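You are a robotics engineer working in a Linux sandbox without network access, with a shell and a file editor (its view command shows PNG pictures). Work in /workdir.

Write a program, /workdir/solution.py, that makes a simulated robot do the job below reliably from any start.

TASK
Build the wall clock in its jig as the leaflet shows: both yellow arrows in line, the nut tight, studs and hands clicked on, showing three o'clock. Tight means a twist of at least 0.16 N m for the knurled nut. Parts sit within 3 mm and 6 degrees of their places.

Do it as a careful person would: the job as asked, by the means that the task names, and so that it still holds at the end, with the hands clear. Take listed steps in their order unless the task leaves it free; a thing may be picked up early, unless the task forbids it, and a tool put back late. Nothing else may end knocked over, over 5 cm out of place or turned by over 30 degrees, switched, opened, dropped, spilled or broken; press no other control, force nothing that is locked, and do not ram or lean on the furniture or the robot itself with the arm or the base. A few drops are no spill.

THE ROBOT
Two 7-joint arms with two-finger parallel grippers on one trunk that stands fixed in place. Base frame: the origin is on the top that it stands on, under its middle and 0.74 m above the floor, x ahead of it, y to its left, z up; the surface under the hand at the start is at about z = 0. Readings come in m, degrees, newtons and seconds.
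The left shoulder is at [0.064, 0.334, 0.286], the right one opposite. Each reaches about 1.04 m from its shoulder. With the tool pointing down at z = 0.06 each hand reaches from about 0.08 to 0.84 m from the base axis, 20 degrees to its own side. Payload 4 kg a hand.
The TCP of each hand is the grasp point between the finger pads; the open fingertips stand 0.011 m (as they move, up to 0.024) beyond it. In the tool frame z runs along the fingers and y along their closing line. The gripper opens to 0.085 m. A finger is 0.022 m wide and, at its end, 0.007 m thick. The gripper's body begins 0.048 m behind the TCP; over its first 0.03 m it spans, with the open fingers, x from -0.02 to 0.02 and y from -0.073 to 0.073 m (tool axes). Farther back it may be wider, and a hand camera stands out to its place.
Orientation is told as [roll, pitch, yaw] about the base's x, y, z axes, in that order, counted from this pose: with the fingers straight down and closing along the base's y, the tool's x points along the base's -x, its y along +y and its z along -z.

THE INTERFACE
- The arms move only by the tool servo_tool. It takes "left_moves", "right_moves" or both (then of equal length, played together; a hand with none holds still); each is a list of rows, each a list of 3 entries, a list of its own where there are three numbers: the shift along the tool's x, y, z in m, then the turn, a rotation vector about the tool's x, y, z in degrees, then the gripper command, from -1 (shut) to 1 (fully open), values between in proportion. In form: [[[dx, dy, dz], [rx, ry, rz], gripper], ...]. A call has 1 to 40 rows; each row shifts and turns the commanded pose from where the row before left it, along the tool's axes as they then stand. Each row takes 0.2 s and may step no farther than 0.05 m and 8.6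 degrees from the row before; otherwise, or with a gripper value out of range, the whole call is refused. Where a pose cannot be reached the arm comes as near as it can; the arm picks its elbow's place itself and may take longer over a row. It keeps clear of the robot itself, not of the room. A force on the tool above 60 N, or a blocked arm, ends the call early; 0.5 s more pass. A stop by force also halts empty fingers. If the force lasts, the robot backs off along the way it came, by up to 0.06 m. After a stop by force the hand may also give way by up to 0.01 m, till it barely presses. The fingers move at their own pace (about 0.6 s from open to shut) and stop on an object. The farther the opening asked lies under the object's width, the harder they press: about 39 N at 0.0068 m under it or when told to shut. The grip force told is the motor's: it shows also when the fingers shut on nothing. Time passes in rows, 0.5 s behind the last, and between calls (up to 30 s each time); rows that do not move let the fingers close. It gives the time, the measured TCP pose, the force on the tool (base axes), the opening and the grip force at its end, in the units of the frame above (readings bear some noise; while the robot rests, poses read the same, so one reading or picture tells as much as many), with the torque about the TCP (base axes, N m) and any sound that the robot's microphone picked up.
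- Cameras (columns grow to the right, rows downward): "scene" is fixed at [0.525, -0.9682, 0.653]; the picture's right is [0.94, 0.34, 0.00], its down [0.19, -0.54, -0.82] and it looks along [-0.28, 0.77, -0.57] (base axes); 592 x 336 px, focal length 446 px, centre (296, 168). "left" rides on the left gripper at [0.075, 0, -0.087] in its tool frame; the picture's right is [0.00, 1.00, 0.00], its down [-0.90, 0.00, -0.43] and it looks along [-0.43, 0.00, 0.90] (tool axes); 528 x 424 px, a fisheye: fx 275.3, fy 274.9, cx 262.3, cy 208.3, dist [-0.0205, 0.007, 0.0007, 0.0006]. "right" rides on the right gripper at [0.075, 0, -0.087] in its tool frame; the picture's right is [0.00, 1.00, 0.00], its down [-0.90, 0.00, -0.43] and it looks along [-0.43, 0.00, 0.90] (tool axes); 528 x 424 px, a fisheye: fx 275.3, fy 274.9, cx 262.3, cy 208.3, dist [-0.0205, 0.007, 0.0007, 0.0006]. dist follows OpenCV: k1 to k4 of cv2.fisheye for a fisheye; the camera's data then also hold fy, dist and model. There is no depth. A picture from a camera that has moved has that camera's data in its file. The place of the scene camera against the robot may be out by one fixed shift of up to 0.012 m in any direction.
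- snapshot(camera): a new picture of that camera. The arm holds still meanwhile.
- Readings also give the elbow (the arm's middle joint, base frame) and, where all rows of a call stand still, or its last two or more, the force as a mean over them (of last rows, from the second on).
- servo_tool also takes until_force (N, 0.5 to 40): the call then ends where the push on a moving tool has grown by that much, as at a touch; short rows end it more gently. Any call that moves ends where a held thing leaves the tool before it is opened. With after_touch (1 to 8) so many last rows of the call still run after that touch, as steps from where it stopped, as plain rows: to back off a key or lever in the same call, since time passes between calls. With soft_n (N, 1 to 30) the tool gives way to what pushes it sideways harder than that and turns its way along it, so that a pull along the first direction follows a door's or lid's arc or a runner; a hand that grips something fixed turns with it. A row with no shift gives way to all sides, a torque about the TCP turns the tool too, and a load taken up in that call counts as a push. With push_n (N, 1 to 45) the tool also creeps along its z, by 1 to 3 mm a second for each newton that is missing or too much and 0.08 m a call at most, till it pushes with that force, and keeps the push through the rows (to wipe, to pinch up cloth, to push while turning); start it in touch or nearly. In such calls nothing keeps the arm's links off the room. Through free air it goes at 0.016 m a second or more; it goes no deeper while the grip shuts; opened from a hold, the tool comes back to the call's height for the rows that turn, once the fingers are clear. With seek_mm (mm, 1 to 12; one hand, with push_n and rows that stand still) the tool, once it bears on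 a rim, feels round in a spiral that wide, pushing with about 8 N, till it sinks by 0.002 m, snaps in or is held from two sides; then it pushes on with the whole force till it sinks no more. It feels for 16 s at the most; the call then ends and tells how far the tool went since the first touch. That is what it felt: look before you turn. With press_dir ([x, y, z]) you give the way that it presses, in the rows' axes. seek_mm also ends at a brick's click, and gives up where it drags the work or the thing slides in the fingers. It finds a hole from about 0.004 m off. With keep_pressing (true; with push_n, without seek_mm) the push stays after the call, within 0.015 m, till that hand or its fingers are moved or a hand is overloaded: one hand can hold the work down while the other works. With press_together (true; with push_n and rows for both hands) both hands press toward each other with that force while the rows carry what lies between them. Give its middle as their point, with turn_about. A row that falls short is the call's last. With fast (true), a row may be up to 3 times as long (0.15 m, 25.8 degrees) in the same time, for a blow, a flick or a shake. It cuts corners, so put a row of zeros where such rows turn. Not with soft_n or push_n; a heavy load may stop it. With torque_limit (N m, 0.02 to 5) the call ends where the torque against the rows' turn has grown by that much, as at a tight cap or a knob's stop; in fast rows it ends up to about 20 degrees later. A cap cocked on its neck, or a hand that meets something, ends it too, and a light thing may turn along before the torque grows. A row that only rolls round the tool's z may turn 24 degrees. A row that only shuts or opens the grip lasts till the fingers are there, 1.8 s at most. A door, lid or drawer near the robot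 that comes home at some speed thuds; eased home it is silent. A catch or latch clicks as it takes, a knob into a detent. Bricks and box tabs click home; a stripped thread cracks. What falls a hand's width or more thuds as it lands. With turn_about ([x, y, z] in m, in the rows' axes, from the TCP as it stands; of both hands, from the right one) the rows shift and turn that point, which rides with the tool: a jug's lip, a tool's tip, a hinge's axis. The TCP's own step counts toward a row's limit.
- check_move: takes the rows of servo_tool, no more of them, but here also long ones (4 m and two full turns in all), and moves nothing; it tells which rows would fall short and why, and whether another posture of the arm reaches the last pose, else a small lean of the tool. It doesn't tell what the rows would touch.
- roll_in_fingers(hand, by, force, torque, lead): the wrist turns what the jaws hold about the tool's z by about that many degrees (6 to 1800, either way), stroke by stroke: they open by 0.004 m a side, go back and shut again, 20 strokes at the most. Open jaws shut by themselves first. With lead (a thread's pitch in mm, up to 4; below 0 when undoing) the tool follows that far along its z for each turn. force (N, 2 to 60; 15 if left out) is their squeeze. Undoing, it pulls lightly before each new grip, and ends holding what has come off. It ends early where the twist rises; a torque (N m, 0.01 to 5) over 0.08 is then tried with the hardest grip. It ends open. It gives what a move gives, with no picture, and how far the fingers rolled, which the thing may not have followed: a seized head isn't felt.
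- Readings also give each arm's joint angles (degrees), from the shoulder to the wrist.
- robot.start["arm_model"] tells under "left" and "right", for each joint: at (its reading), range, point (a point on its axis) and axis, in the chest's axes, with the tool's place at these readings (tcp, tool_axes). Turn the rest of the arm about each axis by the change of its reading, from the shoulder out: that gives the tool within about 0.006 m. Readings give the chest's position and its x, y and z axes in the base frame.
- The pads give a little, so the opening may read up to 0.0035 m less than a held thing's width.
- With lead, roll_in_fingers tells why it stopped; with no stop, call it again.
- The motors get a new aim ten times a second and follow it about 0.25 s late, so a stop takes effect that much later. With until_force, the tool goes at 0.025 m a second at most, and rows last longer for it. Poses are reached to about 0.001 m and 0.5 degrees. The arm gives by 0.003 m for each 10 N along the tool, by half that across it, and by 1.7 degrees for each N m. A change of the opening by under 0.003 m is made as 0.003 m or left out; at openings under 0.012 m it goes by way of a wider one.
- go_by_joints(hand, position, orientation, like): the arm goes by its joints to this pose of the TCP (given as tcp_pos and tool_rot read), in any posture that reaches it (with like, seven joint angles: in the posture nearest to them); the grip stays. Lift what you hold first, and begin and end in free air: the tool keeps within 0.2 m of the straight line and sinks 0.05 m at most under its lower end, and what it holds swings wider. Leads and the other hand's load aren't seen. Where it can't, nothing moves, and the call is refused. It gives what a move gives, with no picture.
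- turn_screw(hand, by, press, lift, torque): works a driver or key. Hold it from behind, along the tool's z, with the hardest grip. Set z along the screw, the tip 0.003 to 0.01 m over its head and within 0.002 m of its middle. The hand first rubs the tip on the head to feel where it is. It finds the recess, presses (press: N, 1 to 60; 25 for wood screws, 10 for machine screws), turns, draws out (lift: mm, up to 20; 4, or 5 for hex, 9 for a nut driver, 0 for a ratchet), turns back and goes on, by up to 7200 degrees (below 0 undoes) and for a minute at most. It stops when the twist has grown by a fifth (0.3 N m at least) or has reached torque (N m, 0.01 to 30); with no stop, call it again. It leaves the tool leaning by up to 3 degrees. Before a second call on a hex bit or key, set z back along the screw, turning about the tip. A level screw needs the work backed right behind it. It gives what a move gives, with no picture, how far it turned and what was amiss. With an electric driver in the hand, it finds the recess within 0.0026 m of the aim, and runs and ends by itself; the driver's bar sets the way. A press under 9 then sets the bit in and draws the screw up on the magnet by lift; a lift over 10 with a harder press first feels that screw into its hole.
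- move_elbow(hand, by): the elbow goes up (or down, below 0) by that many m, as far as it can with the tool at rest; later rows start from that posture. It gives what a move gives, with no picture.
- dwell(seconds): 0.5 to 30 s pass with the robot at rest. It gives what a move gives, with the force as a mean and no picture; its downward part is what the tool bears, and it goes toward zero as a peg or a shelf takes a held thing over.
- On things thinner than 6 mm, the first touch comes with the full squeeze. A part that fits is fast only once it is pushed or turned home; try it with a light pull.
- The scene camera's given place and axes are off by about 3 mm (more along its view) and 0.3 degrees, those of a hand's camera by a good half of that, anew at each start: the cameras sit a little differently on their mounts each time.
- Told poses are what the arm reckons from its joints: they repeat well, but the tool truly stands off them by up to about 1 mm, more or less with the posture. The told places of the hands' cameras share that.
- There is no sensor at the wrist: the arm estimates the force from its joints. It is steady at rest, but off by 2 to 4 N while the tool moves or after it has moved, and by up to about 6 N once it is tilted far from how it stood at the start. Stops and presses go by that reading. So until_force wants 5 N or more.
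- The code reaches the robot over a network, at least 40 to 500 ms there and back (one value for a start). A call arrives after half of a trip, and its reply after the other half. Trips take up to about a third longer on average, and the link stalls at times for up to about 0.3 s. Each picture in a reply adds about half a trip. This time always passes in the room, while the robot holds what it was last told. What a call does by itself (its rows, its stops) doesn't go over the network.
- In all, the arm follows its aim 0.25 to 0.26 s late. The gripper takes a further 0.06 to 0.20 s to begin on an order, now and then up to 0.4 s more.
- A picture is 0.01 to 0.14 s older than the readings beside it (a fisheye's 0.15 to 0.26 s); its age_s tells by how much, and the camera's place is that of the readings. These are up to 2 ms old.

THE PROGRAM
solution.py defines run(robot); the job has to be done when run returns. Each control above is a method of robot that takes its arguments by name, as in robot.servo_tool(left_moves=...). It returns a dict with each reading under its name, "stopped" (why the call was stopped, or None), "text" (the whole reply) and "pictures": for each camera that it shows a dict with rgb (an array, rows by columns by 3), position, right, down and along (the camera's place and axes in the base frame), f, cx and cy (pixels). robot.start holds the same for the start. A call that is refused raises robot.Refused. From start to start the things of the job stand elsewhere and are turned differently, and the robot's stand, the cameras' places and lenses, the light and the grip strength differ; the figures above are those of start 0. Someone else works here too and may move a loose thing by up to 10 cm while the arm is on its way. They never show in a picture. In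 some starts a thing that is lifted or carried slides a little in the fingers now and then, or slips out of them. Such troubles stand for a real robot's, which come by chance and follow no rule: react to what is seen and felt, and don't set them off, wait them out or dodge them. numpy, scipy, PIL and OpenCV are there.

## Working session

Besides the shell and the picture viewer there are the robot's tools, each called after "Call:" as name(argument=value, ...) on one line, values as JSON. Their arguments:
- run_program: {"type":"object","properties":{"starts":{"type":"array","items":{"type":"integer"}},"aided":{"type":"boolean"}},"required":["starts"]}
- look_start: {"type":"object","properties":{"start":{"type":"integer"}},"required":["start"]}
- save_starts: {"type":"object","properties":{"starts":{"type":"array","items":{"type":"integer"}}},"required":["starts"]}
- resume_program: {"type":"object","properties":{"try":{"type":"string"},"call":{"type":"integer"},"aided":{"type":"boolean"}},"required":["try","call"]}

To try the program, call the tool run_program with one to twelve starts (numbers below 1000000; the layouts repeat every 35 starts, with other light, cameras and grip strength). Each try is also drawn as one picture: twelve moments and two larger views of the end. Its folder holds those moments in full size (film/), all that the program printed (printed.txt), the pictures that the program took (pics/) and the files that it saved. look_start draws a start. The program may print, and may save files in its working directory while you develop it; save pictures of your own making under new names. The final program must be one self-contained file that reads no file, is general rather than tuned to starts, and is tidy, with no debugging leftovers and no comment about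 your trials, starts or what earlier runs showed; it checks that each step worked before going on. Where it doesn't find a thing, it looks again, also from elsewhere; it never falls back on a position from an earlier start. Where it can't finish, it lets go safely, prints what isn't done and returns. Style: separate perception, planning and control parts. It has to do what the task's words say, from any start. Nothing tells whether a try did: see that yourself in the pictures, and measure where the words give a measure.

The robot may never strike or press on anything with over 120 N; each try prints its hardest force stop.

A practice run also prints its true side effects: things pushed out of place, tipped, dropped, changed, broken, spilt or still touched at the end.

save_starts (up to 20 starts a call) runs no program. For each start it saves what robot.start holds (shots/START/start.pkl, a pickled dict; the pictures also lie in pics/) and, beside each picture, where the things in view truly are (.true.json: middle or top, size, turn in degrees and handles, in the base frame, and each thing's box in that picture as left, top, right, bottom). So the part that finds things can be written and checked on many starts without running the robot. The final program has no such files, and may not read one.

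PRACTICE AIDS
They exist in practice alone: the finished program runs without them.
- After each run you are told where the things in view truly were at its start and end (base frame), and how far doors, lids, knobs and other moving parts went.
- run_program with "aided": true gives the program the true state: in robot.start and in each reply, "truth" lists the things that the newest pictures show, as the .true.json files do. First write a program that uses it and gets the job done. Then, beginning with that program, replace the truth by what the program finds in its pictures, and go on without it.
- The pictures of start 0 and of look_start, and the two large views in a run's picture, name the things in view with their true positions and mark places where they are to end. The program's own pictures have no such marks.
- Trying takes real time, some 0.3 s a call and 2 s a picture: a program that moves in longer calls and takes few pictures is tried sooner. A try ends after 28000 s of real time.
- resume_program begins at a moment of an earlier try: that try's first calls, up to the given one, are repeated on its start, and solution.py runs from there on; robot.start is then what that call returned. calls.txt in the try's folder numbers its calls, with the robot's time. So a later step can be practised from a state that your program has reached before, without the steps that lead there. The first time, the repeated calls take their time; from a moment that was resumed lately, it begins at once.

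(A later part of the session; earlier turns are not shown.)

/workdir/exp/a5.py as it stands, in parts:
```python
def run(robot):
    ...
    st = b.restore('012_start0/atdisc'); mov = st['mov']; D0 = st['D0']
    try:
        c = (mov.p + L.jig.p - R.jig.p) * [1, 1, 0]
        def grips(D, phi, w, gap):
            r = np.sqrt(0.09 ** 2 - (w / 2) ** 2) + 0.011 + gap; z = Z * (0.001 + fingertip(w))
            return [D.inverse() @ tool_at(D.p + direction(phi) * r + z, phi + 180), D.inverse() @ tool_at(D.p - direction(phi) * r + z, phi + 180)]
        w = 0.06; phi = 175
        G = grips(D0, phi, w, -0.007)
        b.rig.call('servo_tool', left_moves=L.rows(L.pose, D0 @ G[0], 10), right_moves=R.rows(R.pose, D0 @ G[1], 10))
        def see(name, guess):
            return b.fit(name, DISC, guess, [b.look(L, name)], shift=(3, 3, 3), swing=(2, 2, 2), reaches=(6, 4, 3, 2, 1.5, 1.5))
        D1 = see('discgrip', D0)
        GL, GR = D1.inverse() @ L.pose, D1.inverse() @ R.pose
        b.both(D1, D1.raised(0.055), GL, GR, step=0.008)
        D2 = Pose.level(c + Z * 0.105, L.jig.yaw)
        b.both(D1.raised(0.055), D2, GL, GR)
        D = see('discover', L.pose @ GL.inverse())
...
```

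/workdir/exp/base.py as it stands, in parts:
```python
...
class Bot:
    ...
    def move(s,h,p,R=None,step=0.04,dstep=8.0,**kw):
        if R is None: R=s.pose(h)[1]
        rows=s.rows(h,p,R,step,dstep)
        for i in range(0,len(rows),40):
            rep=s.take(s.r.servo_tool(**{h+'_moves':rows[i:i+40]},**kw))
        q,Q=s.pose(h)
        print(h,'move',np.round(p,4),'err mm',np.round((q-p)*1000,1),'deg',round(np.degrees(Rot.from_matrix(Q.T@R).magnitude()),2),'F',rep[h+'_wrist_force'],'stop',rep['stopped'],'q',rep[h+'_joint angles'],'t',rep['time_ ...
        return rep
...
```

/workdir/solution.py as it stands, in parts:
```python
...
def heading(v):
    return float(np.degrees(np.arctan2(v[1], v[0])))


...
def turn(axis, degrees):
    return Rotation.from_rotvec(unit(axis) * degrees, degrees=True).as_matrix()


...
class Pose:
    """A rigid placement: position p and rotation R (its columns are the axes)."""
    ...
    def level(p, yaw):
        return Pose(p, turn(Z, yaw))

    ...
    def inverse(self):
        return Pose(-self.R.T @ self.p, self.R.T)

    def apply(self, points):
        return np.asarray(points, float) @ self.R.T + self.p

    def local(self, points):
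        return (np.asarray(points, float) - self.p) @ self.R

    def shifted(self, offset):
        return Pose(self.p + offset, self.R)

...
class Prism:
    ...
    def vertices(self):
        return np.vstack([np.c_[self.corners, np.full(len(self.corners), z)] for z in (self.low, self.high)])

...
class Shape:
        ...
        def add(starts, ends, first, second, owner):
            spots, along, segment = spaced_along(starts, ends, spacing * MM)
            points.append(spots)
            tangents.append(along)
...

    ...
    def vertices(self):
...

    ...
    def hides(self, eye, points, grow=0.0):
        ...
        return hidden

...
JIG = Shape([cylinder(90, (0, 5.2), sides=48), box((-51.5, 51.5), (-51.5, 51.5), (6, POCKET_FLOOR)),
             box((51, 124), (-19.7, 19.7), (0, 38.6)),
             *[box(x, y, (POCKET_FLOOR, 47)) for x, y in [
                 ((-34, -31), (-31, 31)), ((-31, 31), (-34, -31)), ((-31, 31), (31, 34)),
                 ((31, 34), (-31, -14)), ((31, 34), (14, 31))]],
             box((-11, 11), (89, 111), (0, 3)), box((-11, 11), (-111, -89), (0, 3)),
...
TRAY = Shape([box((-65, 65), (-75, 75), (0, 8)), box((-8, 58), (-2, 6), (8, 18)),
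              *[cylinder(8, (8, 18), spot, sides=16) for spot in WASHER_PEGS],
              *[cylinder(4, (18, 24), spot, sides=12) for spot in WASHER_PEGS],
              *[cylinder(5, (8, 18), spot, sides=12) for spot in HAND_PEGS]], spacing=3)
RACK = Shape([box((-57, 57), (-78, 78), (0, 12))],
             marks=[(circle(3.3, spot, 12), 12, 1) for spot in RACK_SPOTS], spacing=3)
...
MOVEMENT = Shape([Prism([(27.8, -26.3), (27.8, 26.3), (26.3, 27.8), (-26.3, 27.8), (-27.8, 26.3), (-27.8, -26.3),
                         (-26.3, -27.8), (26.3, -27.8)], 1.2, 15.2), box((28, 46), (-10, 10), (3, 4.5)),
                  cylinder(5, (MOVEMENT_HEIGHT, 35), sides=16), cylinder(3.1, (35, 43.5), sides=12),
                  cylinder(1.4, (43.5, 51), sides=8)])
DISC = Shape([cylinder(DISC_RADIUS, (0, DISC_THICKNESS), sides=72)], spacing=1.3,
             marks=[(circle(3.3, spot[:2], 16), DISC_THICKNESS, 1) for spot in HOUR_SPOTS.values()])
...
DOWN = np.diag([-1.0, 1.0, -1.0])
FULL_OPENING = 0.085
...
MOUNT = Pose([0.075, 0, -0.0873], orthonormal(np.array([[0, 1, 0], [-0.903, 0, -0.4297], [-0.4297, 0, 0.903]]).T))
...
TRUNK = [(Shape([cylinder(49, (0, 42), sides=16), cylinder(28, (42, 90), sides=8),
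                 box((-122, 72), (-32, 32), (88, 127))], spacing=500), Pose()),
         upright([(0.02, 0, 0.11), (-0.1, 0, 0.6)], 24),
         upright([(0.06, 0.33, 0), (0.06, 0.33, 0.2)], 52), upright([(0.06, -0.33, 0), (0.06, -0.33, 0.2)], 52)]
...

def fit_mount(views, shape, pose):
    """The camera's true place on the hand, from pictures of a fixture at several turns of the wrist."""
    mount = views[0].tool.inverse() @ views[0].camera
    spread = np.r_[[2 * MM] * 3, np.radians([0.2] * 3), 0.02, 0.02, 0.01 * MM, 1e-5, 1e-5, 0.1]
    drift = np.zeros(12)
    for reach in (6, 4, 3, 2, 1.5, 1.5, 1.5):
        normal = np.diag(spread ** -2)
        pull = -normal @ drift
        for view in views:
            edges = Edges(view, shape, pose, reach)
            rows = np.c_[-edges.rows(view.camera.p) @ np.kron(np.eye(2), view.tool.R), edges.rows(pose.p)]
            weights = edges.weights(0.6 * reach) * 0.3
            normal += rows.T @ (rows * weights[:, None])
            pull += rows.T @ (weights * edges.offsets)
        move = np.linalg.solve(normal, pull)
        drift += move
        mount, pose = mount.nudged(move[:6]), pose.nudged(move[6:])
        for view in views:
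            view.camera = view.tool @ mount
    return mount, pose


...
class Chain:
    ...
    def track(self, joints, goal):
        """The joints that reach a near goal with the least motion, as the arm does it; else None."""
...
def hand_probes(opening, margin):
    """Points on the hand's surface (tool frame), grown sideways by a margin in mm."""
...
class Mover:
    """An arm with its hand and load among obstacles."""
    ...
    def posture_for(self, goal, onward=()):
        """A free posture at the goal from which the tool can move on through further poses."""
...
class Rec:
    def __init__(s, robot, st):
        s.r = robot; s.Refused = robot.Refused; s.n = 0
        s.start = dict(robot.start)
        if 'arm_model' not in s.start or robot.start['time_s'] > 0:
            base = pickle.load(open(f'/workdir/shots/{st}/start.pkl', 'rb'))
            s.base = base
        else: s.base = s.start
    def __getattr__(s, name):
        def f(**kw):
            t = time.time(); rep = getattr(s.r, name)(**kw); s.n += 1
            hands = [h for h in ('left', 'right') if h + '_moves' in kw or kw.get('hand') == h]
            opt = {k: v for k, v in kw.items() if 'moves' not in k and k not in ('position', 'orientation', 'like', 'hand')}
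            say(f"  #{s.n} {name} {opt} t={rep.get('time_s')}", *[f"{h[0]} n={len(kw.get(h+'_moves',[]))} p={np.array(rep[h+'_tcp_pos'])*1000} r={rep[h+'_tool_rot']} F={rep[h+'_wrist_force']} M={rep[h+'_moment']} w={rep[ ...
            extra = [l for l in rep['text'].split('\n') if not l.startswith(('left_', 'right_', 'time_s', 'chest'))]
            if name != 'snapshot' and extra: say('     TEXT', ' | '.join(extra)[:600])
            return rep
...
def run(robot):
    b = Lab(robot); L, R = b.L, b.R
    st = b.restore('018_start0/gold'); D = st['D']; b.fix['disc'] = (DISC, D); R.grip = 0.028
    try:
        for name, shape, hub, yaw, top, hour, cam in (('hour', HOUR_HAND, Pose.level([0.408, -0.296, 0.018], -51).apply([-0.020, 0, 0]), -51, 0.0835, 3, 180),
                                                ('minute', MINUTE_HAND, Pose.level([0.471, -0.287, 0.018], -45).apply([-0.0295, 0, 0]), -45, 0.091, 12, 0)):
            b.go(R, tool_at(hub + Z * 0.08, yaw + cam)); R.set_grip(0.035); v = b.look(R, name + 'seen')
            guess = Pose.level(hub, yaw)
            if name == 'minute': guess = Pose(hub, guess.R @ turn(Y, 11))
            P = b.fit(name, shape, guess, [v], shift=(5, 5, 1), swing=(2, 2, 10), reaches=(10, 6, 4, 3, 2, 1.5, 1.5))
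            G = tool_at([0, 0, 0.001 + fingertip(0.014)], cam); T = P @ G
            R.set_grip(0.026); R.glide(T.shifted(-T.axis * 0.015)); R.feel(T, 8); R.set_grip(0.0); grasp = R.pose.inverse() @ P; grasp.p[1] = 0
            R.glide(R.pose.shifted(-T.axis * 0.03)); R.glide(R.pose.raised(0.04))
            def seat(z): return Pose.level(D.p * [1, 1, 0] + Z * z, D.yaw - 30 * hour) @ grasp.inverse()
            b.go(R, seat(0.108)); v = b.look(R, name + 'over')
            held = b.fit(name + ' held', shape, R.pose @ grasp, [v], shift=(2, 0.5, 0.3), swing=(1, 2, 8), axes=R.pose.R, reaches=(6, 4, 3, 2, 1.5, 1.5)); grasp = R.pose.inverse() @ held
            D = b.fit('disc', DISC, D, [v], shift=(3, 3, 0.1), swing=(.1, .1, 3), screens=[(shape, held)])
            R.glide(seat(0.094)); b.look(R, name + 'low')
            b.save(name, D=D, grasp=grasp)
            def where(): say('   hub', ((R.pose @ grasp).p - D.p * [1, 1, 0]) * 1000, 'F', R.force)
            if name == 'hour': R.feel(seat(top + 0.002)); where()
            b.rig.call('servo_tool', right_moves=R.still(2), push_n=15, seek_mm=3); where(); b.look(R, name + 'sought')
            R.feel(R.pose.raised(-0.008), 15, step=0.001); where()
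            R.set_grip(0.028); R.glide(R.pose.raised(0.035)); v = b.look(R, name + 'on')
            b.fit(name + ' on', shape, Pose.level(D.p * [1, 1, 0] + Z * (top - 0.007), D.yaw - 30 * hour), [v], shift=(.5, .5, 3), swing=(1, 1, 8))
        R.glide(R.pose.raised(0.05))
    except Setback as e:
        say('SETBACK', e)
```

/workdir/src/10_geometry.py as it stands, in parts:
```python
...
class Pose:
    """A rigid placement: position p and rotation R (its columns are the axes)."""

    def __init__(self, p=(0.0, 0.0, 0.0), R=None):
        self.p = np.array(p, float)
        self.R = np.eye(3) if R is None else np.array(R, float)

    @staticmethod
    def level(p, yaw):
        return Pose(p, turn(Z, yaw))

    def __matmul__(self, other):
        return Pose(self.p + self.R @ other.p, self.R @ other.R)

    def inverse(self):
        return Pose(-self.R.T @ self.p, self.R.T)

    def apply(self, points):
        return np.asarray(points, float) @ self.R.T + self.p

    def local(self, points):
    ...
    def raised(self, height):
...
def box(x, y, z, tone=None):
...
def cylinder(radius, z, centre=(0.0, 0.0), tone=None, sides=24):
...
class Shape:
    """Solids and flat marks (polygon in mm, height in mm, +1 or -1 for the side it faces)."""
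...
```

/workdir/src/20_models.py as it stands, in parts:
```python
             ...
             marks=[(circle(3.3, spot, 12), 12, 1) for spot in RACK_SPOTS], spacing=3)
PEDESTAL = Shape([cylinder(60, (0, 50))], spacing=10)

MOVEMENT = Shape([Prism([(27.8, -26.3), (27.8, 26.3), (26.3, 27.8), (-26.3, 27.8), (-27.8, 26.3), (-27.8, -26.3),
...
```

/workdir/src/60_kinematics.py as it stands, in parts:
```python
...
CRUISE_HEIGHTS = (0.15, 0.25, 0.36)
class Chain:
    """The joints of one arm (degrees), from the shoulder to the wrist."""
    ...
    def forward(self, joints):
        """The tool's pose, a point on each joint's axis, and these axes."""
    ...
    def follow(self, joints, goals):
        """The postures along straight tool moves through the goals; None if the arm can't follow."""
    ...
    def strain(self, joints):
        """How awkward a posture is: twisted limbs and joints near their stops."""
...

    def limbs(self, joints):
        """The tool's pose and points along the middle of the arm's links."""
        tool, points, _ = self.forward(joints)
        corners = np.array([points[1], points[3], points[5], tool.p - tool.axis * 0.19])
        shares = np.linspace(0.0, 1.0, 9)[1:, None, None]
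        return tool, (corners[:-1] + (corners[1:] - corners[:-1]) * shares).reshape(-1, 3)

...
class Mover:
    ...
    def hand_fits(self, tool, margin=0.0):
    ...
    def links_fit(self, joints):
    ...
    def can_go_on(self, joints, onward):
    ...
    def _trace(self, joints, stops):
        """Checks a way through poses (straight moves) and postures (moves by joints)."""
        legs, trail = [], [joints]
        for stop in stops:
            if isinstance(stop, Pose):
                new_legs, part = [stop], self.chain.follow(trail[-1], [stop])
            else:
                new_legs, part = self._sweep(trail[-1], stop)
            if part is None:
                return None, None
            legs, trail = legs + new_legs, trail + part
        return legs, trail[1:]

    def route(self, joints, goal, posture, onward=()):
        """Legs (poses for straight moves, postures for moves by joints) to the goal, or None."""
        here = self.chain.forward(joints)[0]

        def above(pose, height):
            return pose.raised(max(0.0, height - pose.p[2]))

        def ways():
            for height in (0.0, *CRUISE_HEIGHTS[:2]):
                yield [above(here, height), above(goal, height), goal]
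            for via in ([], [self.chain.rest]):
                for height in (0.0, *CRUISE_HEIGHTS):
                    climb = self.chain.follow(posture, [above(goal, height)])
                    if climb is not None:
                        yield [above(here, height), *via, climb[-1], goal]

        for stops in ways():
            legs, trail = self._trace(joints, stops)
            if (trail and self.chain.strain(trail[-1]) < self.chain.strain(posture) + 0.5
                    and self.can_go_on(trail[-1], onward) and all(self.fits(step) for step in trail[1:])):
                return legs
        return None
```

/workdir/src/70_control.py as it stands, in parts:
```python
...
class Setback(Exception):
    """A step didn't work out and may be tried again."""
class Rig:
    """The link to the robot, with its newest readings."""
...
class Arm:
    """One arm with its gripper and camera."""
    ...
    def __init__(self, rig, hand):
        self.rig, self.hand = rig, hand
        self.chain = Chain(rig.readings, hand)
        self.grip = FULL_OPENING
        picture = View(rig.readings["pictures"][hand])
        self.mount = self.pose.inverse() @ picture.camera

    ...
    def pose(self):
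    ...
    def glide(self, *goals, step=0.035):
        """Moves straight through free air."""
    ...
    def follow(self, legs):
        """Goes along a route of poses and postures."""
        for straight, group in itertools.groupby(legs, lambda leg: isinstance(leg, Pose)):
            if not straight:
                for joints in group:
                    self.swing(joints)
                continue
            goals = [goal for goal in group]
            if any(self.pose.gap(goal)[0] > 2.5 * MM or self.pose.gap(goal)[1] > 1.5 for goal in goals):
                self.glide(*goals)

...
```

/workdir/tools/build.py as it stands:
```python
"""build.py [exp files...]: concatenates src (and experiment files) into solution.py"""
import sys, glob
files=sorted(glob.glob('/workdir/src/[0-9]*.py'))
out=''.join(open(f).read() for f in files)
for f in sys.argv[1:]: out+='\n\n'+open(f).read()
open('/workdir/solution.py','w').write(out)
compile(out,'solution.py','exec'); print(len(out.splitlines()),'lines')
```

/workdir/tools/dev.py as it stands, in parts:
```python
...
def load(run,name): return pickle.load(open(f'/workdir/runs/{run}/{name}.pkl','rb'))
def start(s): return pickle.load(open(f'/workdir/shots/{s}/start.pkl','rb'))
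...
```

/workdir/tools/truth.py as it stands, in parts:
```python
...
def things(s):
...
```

View /workdir/start0/pics/000_scene.png

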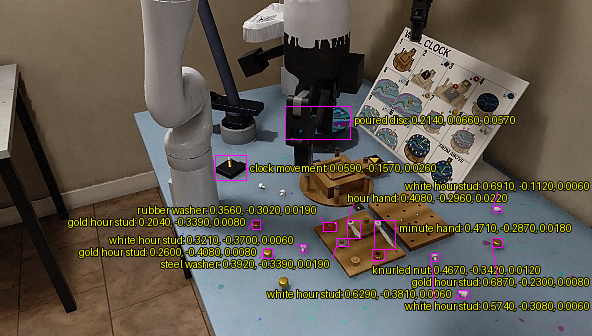

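View /workdir/start0/pics/000_left.png

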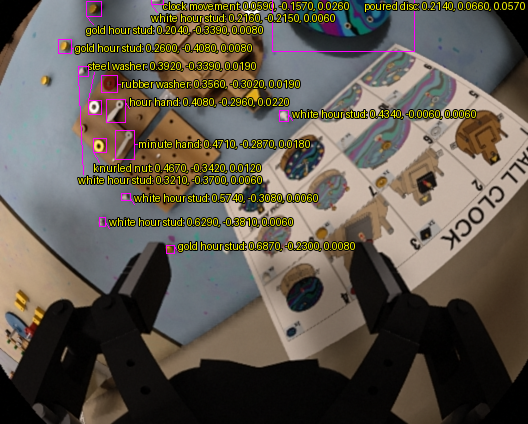

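```bash
cd /workdir; python3 - <<'E'
import sys; sys.path.insert(0,'tools')
from truth import things
for t in things(20): print({k:v for k,v in t.items() if k!='box'})
E
cat shots/20/pics/000_left.true.json | head -c 700; cat tools/mont.py; cat runs/020_start0/printed.txt | tail -5; ls runs/020_start0
```

```text
{'name': 'clock movement', 'centre': [0.115, -0.205, 0.026], 'size': [0.056, 0.074, 0.051], 'yaw': 168.0, 'tilt': 0, 'foot_top_z': [0.0, 0.051]}
{'name': 'gold hour stud', 'centre': [0.539, -0.1, 0.008], 'size': [0.018, 0.018, 0.016], 'yaw': -36.0, 'tilt': 0, 'foot_top_z': [0.0, 0.016]}
{'name': 'gold hour stud', 'centre': [0.445, 0.006, 0.008], 'size': [0.018, 0.018, 0.016], 'yaw': 139.0, 'tilt': 0, 'foot_top_z': [0.0, 0.016]}
{'name': 'gold hour stud', 'centre': [0.28, -0.289, 0.008], 'size': [0.018, 0.018, 0.016], 'yaw': 65.0, 'tilt': 0, 'foot_top_z': [0.0, 0.016]}
{'name': 'hour hand', 'centre': [0.418, -0.283, 0.02], 'size': [0.054, 0.014, 0.007], 'yaw': -43.0, 'tilt': 51, 'foot_top_z': [0.006, 0.035]}
{'name': 'knurled nut', 'centre': [0.475, -0.343, 0.012], 'size': [0.024, 0.024, 0.007], 'yaw': 42.0, 'tilt': 0, 'foot_top_z': [0.008, 0.015]}
{'name': 'minute hand', 'centre': [0.458, -0.256, 0.013], 'size': [0.014, 0.073, 0.007], 'yaw': -37.0, 'tilt': 90, 'foot_top_z': [0.003, 0.023]}
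{'name': 'poured disc', 'centre': [0.214, 0.066, 0.057], 'size': [0.18, 0.18, 0.014], 'yaw': -20.0, 'tilt': 0, 'foot_top_z': [0.05, 0.064]}
{'name': 'rubber washer', 'centre': [0.356, -0.302, 0.019], 'size': [0.026, 0.026, 0.002], 'yaw': -45.0, 'tilt': 0, 'foot_top_z': [0.018, 0.02]}
{'name': 'steel washer', 'centre': [0.392, -0.339, 0.019], 'size': [0.023, 0.023, 0.002], 'yaw': -45.0, 'tilt': 0, 'foot_top_z': [0.018, 0.02]}
{'name': 'white hour stud', 'centre': [0.389, 0.047, 0.006], 'size': [0.012, 0.012, 0.016], 'yaw': 83.0, 'tilt': 90, 'foot_top_z': [0.0, 0.012]}
{'name': 'white hour stud', 'centre': [0.284, -0.369, 0.006], 'size': [0.012, 0.012, 0.016], 'yaw': 37.0, 'tilt': 90, 'foot_top_z': [0.0, 0.012]}
{'name': 'white hour stud', 'centre': [0.183, -0.14, 0.006], 'size': [0.012, 0.012, 0.016], 'yaw': -137.0, 'tilt': 90, 'foot_top_z': [0.0, 0.012]}
{'name': 'white hour stud', 'centre': [0.219, -0.249, 0.006], 'size': [0.012, 0.012, 0.016], 'yaw': 46.0, 'tilt': 90, 'foot_top_z': [0.0, 0.012]}
{'name': 'white hour stud', 'centre': [0.32, 0.007, 0.006], 'size': [0.012, 0.012, 0.016], 'yaw': 145.0, 'tilt': 90, 'foot_top_z': [0.0, 0.012]}
{'name': 'white hour stud', 'centre': [0.462, -0.477, 0.006], 'size': [0.012, 0.012, 0.016], 'yaw': -127.0, 'tilt': 90, 'foot_top_z': [0.0, 0.012]}
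{"time_s": 0.0, "things": [{"name": "clock movement", "centre": [0.115, -0.205, 0.026], "size": [0.056, 0.074, 0.051], "yaw": 168.0, "tilt": 0, "foot_top_z": [0.0, 0.051], "box": [120, -66, 176, -22]}, {"name": "rubber washer", "centre": [0.356, -0.302, 0.019], "size": [0.026, 0.026, 0.002], "yaw": -45.0, "tilt": 0, "foot_top_z": [0.018, 0.02], "box": [87, 79, 102, 96]}, {"name": "poured disc", "centre": [0.214, 0.066, 0.057], "size": [0.18, 0.18, 0.014], "yaw": -20.0, "tilt": 0, "foot_top_z": [0.05, 0.064], "box": [249, -72, 393, 47]}, {"name": "steel washer", "centre": [0.392, -0.339, 0.019], "size": [0.023, 0.023, 0.002], "yaw": -45.0, "tilt": 0, "foot_top_z": [0.018, 0.02], "box": [76, 1import sys, cv2, numpy as np
def mont(files, cols, scale=1.0, labels=None):
    ims=[cv2.imread(f) if isinstance(f,str) else f for f in files]
    ims=[cv2.resize(i,None,fx=scale,fy=scale,interpolation=cv2.INTER_CUBIC) for i in ims]
    h=max(i.shape[0] for i in ims); w=max(i.shape[1] for i in ims)
    rows=(len(ims)+cols-1)//cols
    out=np.zeros((rows*h,cols*w,3),np.uint8)
    for k,i in enumerate(ims):
        r,c=divmod(k,cols); out[r*h:r*h+i.shape[0],c*w:c*w+i.shape[1]]=i
        lab = labels[k] if labels else (files[k][-28:] if isinstance(files[k],str) else str(k))
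        cv2.putText(out,lab,(c*w+4,r*h+14),cv2.FONT_HERSHEY_SIMPLEX,0.45,(0,255,0),1)
    return out
if __name__=='__main__':
    out,cols,scale=sys.argv[1],int(sys.argv[2]),float(sys.argv[3])
    cv2.imwrite(out,mont(sys.argv[4:],cols,scale))
calls.txt
film
film.png
hour.state
hourlow.pkl
houron.pkl
hourover.pkl
hourseen.pkl
hoursought.pkl
log.txt
minute.state
minutelow.pkl
minuteon.pkl
minuteover.pkl
minuteseen.pkl
minutesought.pkl
pics
printed.txt
solution.py
```

```bash
cd /workdir; python3 - <<'E'
import re
p='src/20_models.py'; s=open(p).read()
s=s.replace('''PEDESTAL = Shape([cylinder(60, (0, 50))], spacing=10)
''','''LEAFLET = Shape([box((0, 1), (-202.5, 202.5), (22, 312))], spacing=8)
LEAFLET_LEAN = 30.0

# Room that the arms keep out of: the table, the leaflet's stand, and all behind it or far beside it.
TABLE = Shape([box((-2000, 2000), (-2000, 2000), (-100, 0))], spacing=5000)
LEAFLET_STAND = Shape([box((-8, 60), (-215, 215), (0, 320))], spacing=5000)
SURROUNDINGS = Shape([box((235, 900), (-2000, 2000), (0, 2000)), box((-2000, 2000), (735, 1500), (0, 2000))],
                     spacing=5000)
UNSEEN = Shape([box((200, 2000), (-2000, 2000), (0, 300))], spacing=5000)
''')
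open(p,'w').write(s)

p='src/60_kinematics.py'; s=open(p).read()
old=s[s.index('    def route(self'):]
new='''    def is_free(self, trail):
        """Whether a trail of postures is clear of everything, with room to spare away from its ends."""
        tools = [self.chain.forward(joints)[0] for joints in trail]
        for joints, tool in zip(trail[1:], tools[1:]):
            from_ends = min(np.linalg.norm(tool.p - end.p) for end in (tools[0], tools[-1]))
            if not (self.hand_fits(tool, min(self.TRAVEL_MARGIN, from_ends / 8)) and self.links_fit(joints)):
                return False
        return True

    def route(self, joints, posture, onward=(), exact=False):
        """Legs (poses for straight moves, postures for moves by joints) to a posture's pose, or None.

        Unless exact, the arm may arrive in another posture that serves as well.
        """
        here, goal = self.chain.forward(joints)[0], self.chain.forward(posture)[0]

        def above(pose, height):
            return pose.raised(max(0.0, height - pose.p[2]))

        def ways():
            for height in () if exact else (0.0, *CRUISE_HEIGHTS[:2]):
                yield [above(here, height), above(goal, height), goal]
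            tucked = [self.chain.tucked(end[0], end[6]) for end in (joints, posture)]
            for via in ([], tucked[1:], tucked[:1], tucked):
                for rise, fall in sorted(itertools.product((0.0, *CRUISE_HEIGHTS), repeat=2), key=sum):
                    climb = self.chain.follow(posture, [above(goal, fall)])
                    if climb is not None and all(height == 0.0 or height > end.p[2]
                                                 for height, end in ((rise, here), (fall, goal))):
                        yield [above(here, rise), *via, climb[-1], goal]

        for stops in ways():
            legs, trail = self._trace(joints, stops)
            if (trail and self.chain.strain(trail[-1]) < self.chain.strain(posture) + 0.5
                    and self.can_go_on(trail[-1], onward) and self.is_free(trail)):
                return legs
        return None
'''
s=s.replace(old,new)
s=s.replace('''    def limbs(self, joints):''','''    @staticmethod
    def tucked(base, spin):
        """A posture with the hand high and drawn in."""
        return np.array([base, -20.0, 0.0, 84.0, 0.0, 105.0, np.clip(spin, -160.0, 160.0)])

    def limbs(self, joints):''')
s=s.replace("        return legs, trail[1:]\n","        return legs, trail\n")
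open(p,'w').write(s)
E
python3 - <<'E'
exec(open('/workdir/tools/dev.py').read())
d=start(0)
for h in('left','right'):
    c=Chain(d,h); print(c.senses,c.limits.T,c.shoulder)
    for b in (-90,0,90): print(b,c.forward(c.tucked(b,0))[0].p.round(3), c.forward(c.tucked(b,0))[0].R[:,0].round(2))
print([ (s,np.round(start(s)['chest position'],3).tolist()) for s in range(0,35,6)])
E
```

```text
[-1.  1.  1.  1.  1.  1.  1.] [[-175. -126. -175.    2. -175. -117. -175.]
 [ 175.  126.  175.  145.  175.  117.  175.]] [0.060066   0.32988799 0.2859    ]
-90 [0.061 0.527 0.515] [0.   0.98 0.19]
0 [0.258 0.329 0.515] [ 0.98 -0.    0.19]
90 [0.059 0.132 0.515] [-0.   -0.98  0.19]
[ 1.  1. -1.  1. -1.  1. -1.] [[-175. -126. -175.    2. -175. -117. -175.]
 [ 175.  126.  175.  145.  175.  117.  175.]] [ 0.059934   -0.33011199  0.2859    ]
-90 [ 0.061 -0.528  0.515] [-0.   -0.98  0.19]
0 [ 0.258 -0.329  0.515] [ 0.98 -0.    0.19]
90 [ 0.059 -0.132  0.515] [0.   0.98 0.19]
[(0, [0.0, -0.0, 0.286]), (6, [0.0, -0.0, 0.286]), (12, [0.0, -0.0, 0.286]), (18, [-0.0, 0.0, 0.286]), (24, [0.0, -0.0, 0.286]), (30, [-0.0, -0.0, 0.286])]
```

```bash
cd /workdir; cat > src/50_scene.py <<'E'


# ======================================================================================
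# Perception: what is known of the scene
# ======================================================================================

class Part:
    """A part with its pose; until it is measured from close by, only its rough place is known."""

    def __init__(self, kind, pose, measured=False, promise=1.0):
        self.kind, self.pose, self.measured, self.promise = kind, pose, measured, promise

    @property
    def body(self):
        return self.kind.shape, self.pose

    @property
    def middle(self):
        return self.pose.apply(self.kind.middle)


class Scene:
    """The fixtures, the parts that lie about, and the parts that are built in."""

    def __init__(self):
        self.jig = None
        self.room = [(TABLE, Pose()), (UNSEEN, Pose()), *TRUNK]
        self.fixtures = []
        self.loose = []
        self.built = []

    def furnish(self, jig, leaflet, holders):
        foot = Pose.level(leaflet.p, leaflet.yaw)
        self.jig = jig
        self.room = [(TABLE, Pose()), (LEAFLET_STAND, leaflet), (SURROUNDINGS, foot), *TRUNK]
        self.fixtures = [(JIG, jig), *holders]

    def supports(self):
        """What loose parts may lie on or be hidden by."""
        return self.fixtures + [part.body for part in self.built]

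    def bodies(self, but=None):
        return self.room + self.supports() + [part.body for part in self.loose if part is not but]
E
cat > src/80_crew.py <<'E'


# ======================================================================================
# Control: two arms in one scene
# ======================================================================================

SIGHT = np.array([-np.sin(np.radians(13.0)), 0.0, np.cos(np.radians(13.0))])


def tool_down(camera_side, lean=0.0):
    """The tool's axes with the fingers down, leaning toward the side on which the camera rides."""
    return turn(Z, camera_side + 180.0) @ DOWN @ turn(Y, lean)


def viewpoint(target, distance, axes):
    """The tool's pose from which its camera sees a target clear of the fingers."""
    return Pose(target - axes @ (MOUNT.p + distance * SIGHT), axes)


class Crew:
    """Both arms: one works while the other is parked."""

    def __init__(self, rig, scene):
        self.rig, self.scene = rig, scene
        self.left, self.right = Arm(rig, "left"), Arm(rig, "right")
        self.active = min((self.left, self.right), key=lambda arm: abs(arm.pose.p[1]))
        self.parked = set()

    def other(self, arm):
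        return self.left if arm is self.right else self.right

    def arms(self):
        return [self.active, self.other(self.active)]

    def mover(self, arm, other_joints=None, opening=None, but=None):
        """An arm among all obstacles, the other arm included."""
        other = self.other(arm)
        other_joints = other.joints if other_joints is None else other_joints
        probes = hand_probes(arm.opening if opening is None else opening, 1.5)
        if arm.load is not None:
            probes = np.vstack([probes, arm.load.pose.apply(arm.load.kind.shape.vertices())])
        return Mover(arm.chain, self.scene.bodies(but) + other.chain.bodies(other_joints), probes)

    def parking(self, arm):
        """The posture that takes an arm farthest out of the other's way."""
        if arm in self.parked or self.scene.jig is None:
            return arm.joints
        mover = Mover(arm.chain, self.scene.room, hand_probes(FULL_OPENING, 10))
        postures = [arm.chain.tucked(base, arm.joints[6]) for base in (-90, -70, -45, -20, 0)]
        return next(filter(mover.fits, postures), postures[-1])

    def planner(self, arm, **options):
        """An arm as it can move once the other is parked."""
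        return self.mover(arm, self.parking(self.other(arm)), **options)

    def _travel(self, arm, posture, onward=(), exact=False):
        legs = self.mover(arm).route(arm.joints, posture, onward, exact)
        if legs is None:
            raise Setback(f"there is no free way for the {arm.hand} arm")
        self.parked.discard(arm)
        arm.follow(legs)

    def park(self, arm):
        if arm not in self.parked and self.scene.jig is not None:
            self._travel(arm, self.parking(arm), exact=True)
            self.parked.add(arm)

    def go(self, arm, posture, onward=(), alone=True):
        """Takes an arm to a posture's pose, ready to go on through further poses."""
        if alone:
            self.park(self.other(arm))
        self.active = arm
        self._travel(arm, posture, onward)

    def effort(self, arm, posture):
        """What it costs to bring an arm into a posture."""
        return (arm.chain.strain(posture) + np.abs(posture - arm.joints).max() / 150.0
                + (arm is not self.active) * 0.6)

    def easiest(self, moves, arms=None, clearance=0.008, enough=5):
        """Of the first moves (lists of poses) that an arm can make: the easiest, as arm, posture and move."""
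        options = []
        for arm in arms or self.arms():
            mover = self.planner(arm)
            free = (move for move in moves(arm) if all(mover.hand_fits(pose, clearance) for pose in move))
            posed = ((mover.posture_for(move[0], move[1:]), move) for move in free)
            possible = ((self.effort(arm, posture), arm, posture, move) for posture, move in posed
                        if posture is not None)
            options += itertools.islice(possible, enough)
            if options and min(option[0] for option in options) < 0.9:
                break
        if not options:
            raise Setback("no arm gets there")
        return min(options, key=lambda option: option[0])[1:]

    def look_at(self, target, distances, baseline=0.0, arms=None, spin=0.0):
        """One picture of a place, or two from points a baseline apart."""
        screens = self.scene.room[1:] + self.scene.supports()

        def in_sight(tool):
            eye = tool.apply(MOUNT.p)
            return not any(shape.hides(pose.local(eye), pose.local([target + Z * 0.004]))[0]
                           for shape, pose in screens if shape.distance(pose.local(target + Z * 0.004)) > 0)

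        def moves(arm):
            for lean, distance, swing in itertools.product((0, 20, -15, 35), distances, (0, 45, -45, 90, -90, 135,
                                                                                         -135, 180)):
                tool = viewpoint(target, distance, tool_down(arm.pose.yaw + spin + swing, lean))
                stops = [tool.shifted(side * tool.R[:, 1] * baseline / 2) for side in ((-1, 1) if baseline else (0,))]
                if all(map(in_sight, stops)):
                    yield sorted(stops, key=lambda stop: np.linalg.norm(stop.p - arm.pose.p))

        arm, posture, stops = self.easiest(moves, arms)
        self.go(arm, posture, stops[1:])
        views = [arm.look()]
        for stop in stops[1:]:
            arm.glide(stop)
            views.append(arm.look())
        return views

    def calibrate(self, arm):
        """Finds where the camera truly sits on the hand by turning it over the jig."""
        over = Pose(self.scene.jig.p + Z * 0.135, tool_down(heading(self.scene.jig.p - arm.chain.shoulder)))
        mover = self.planner(arm)
        spins = np.array([110.0, 0.0, -110.0]) * (1 if arm.joints[6] > 0 else -1)
        for posture in arm.chain.postures(over):
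            postures = [np.r_[posture[:6], spin] for spin in spins]
            if all(map(mover.fits, postures)):
                break
        else:
            raise Setback(f"the {arm.hand} hand doesn't fit over the jig")
        self.park(self.other(arm))
        self.active = arm
        self._travel(arm, postures[0], exact=True)
        views = [arm.look()]
        for posture in postures[1:]:
            arm.swing(posture)
            views.append(arm.look())
        arm.mount, jig = fit_mount(views, JIG, self.scene.jig)
        return jig
E
python3 - <<'E'
p='/workdir/src/70_control.py'; s=open(p).read()
s=s.replace("        self.grip = FULL_OPENING\n        picture","        self.grip = FULL_OPENING\n        self.load = None\n        picture")
s=s.replace("goals = [goal for goal in group]","goals = list(group)")
open(p,'w').write(s)
E
cat > exp/rec.py <<'E'
import pickle, time, os, traceback
np.set_printoptions(suppress=True, linewidth=200, precision=2)
LOG = open('log.txt', 'w')
def say(*a):
    print(*a, file=LOG); LOG.flush()
class Rec:
    def __init__(s, robot):
        s.r = robot; s.Refused = robot.Refused; s.n = 0; s.start = dict(robot.start); s.truth = {}; s.last_truth = None
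    def __getattr__(s, name):
        def f(**kw):
            try: rep = getattr(s.r, name)(**kw)
            except s.r.Refused as e: say('  REFUSED', name, e); raise
            s.n += 1
            if name == 'snapshot': s.last_truth = rep.get('truth')
            hands = [h for h in ('left', 'right') if h + '_moves' in kw or kw.get('hand') == h]
            opt = {k: v for k, v in kw.items() if 'moves' not in k and k not in ('position', 'orientation', 'like', 'hand')}
            say(f"  #{s.n} {name} {opt} t={rep.get('time_s')}", *[f"{h[0]} n={len(kw.get(h+'_moves',[]))} p={np.array(rep[h+'_tcp_pos'])*1000} r={rep[h+'_tool_rot']} F={rep[h+'_wrist_force']} w={rep[h+'_width']} q={np.round(rep[h+'_joint angles']).astype(int)}" for h in hands], rep['stopped'] or '')
            extra = [l for l in rep['text'].split('\n') if not l.startswith(('left_', 'right_', 'time_s', 'chest', 'truth')) and 'joints allow' not in l]
            if name != 'snapshot' and extra: say('     TEXT', ' | '.join(extra)[:500])
            return rep
        return f
_look = Arm.look
def look(self):
    v = _look(self); rec = self.rig.robot; pic = dict(self.rig.readings['pictures'][self.hand])
    pic['png'] = cv2.imencode('.png', np.asarray(pic.pop('rgb'), np.uint8))[1]
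    v.name = f'v{rec.n:04d}'
    pickle.dump(dict(pic=pic, tool=(v.tool.p, v.tool.R), cam=(v.camera.p, v.camera.R), opening=v.opening, truth=rec.last_truth, hand=self.hand), open(v.name + '.pkl', 'wb'))
    return v
Arm.look = look
E
cat > exp/b1.py <<'E'
def run(robot):
    rec = Rec(robot); rig = Rig(rec); scene = Scene(); crew = Crew(rig, scene); index = []; known = {}
    def note(kind, views, **more):
        index.append(dict(kind=kind, views=[v.name for v in views], **more))
        for t in rec.last_truth or []: known[(t['name'], tuple(t['centre']))] = t
    for t in robot.start.get('truth', []): known[(t['name'], tuple(t['centre']))] = t
    try:
        arm = crew.active
        for p in ((0.25, 0, 0.40),):
            a, q, _ = crew.easiest(lambda arm: [[Pose(p, tool_down(y))] for y in (180, 150, 210)], [arm])
            crew.go(a, q); note('overview', [a.look()])
        disc = [t for t in known.values() if t['name'] == 'poured disc'][0]; c = np.array(disc['centre']) * [1, 1, 0]
        yaw = 0 if c[1] > 0.3 else 45
        J = Pose.level(c - turn(Z, yaw) @ [0.059, 0.2153, 0], yaw)
        scene.furnish(J, Pose(J.apply([0.183, 0.033, 0]), J.R @ turn(Y, 30)), [(TRAY, J @ Pose([-0.0609, -0.1974, 0])), (RACK, J @ Pose([0.0758, -0.1872, 0])), (DISC, Pose(c + Z * 0.05))])
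        for t in known.values():
            if t['name'] == 'clock movement': scene.fixtures.append((MOVEMENT, Pose.level(np.array(t['centre']) * [1, 1, 0], t['yaw'] + 90)))
        for a in crew.arms():
            n = rec.n; jig = crew.calibrate(a); say('cal', a.hand, a.mount.p * 1000, jig.p * 1000, jig.yaw)
            index.append(dict(kind='cal', hand=a.hand, jig=(jig.p, jig.R), mount=(a.mount.p, a.mount.R), calls=(n, rec.n)))
        for u, v in ((0.05, 0.12), (-0.2, 0.05), (-0.2, -0.25), (0.0, -0.12), (0.15, -0.33)):
            try: note('survey', crew.look_at(J.apply([u, v, 0]), (0.34, 0.30, 0.38)))
            except Setback as e: say('SETBACK survey', u, v, e)
        todo = list(known.values())
        while todo:
            t = min(todo, key=lambda t: np.linalg.norm(np.array(t['centre']) - crew.active.pose.p)); todo.remove(t)
            big = t['name'] in ('poured disc', 'clock movement')
            try: note('close', crew.look_at(np.array(t['centre']) + np.random.normal(0, 0.003, 3) * [1, 1, 0], (0.24, 0.28) if t['name'] == 'poured disc' else (0.2, 0.24) if big else (0.16, 0.19, 0.23), 0.08), thing=t)
            except Setback as e: say('SETBACK close', t['name'], t['centre'], e)
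        for a in crew.arms(): crew.park(a)
    except Setback as e:
        say('SETBACK', e, traceback.format_exc()); print('setback', e)
    pickle.dump(dict(index=index, known=list(known.values()), start=dict(rec.start, pictures=None)), open('index.pkl', 'wb'))
E
cat > tools/fake.py <<'E'
"""dry run of solution.py on a kinematic stand-in (pictures are the start's): catches typos"""
import sys, pickle, os, numpy as np
sys.path.insert(0,'/workdir/tools'); from truth import things
os.makedirs('/tmp/dry',exist_ok=True); os.chdir('/tmp/dry')
ns={}; exec(compile(open('/workdir/solution.py').read(),'solution.py','exec'),ns); globals().update({k:v for k,v in ns.items() if not k.startswith('__')})
class Fake:
    class Refused(Exception): pass
    def __init__(s,st):
        s.start=pickle.load(open(f'/workdir/shots/{st}/start.pkl','rb')); s.start['truth']=things(st); s.d=dict(s.start); s.c={h:Chain(s.start,h) for h in('left','right')}
        s.q={h:np.array(s.start[h+'_joint angles']) for h in s.c}
    def rep(s,**k):
        for h in s.c:
            T=s.c[h].forward(s.q[h])[0]; s.d[h+'_tcp_pos']=T.p.tolist(); s.d[h+'_tool_rot']=Rotation.from_matrix(T.R@DOWN).as_euler('xyz',degrees=True).round(1).tolist(); s.d[h+'_joint angles']=s.q[h].tolist()
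        s.d['time_s']=round(s.d['time_s'],1)
        return {**s.d,'text':'',**k}
    def servo_tool(s,**kw):
        for h in s.c:
            rows=kw.get(h+'_moves')
            if not rows: continue
            T=s.c[h].forward(s.q[h])[0]
            for d,r,g in rows:
                assert np.linalg.norm(d)<=0.05 and np.linalg.norm(r)<=(24 if r[0]==r[1]==0 else 8.6) and len(rows)<=40
                T=T@Pose(d,Rotation.from_rotvec(r,degrees=True).as_matrix()); s.d[h+'_width']=(g+1)/2*0.085
                q=s.c[h].track(s.q[h],T)
                if q is not None: s.q[h]=q
        s.d['time_s']+=0.5+0.2*len(kw.get('left_moves') or kw.get('right_moves'))
        return s.rep()
    def go_by_joints(s,hand,position,orientation,like):
        s.d['time_s']+=max(2.6,np.abs(s.q[hand]-like).max()/20); s.q[hand]=np.array(like); return s.rep()
    def __getattr__(s,n): return lambda **k: s.rep()
if os.environ.get('NOCAL'): ns['fit_mount']=lambda views,shape,pose:(views[0].tool.inverse()@views[0].camera,pose)
f=Fake(int(sys.argv[1]) if len(sys.argv)>1 else 0)
ns['run'](f); print('sim time',f.d['time_s'])
E
python3 tools/build.py exp/rec.py exp/b1.py; for s in 0 9 12; do ( time NOCAL=1 python3 tools/fake.py $s ) 2>&1 | grep -v -E '^(user|sys|$)'; grep -A12 SETBACK /tmp/dry/log.txt | grep -v '^  #' | head -20; grep -c go_by /tmp/dry/log.txt; done
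```

```text
1150 lines
sim time 109.5
real	0m3.142s
13
sim time 121.1
real	0m3.636s
16
sim time 107.8
real	0m2.619s
13
```

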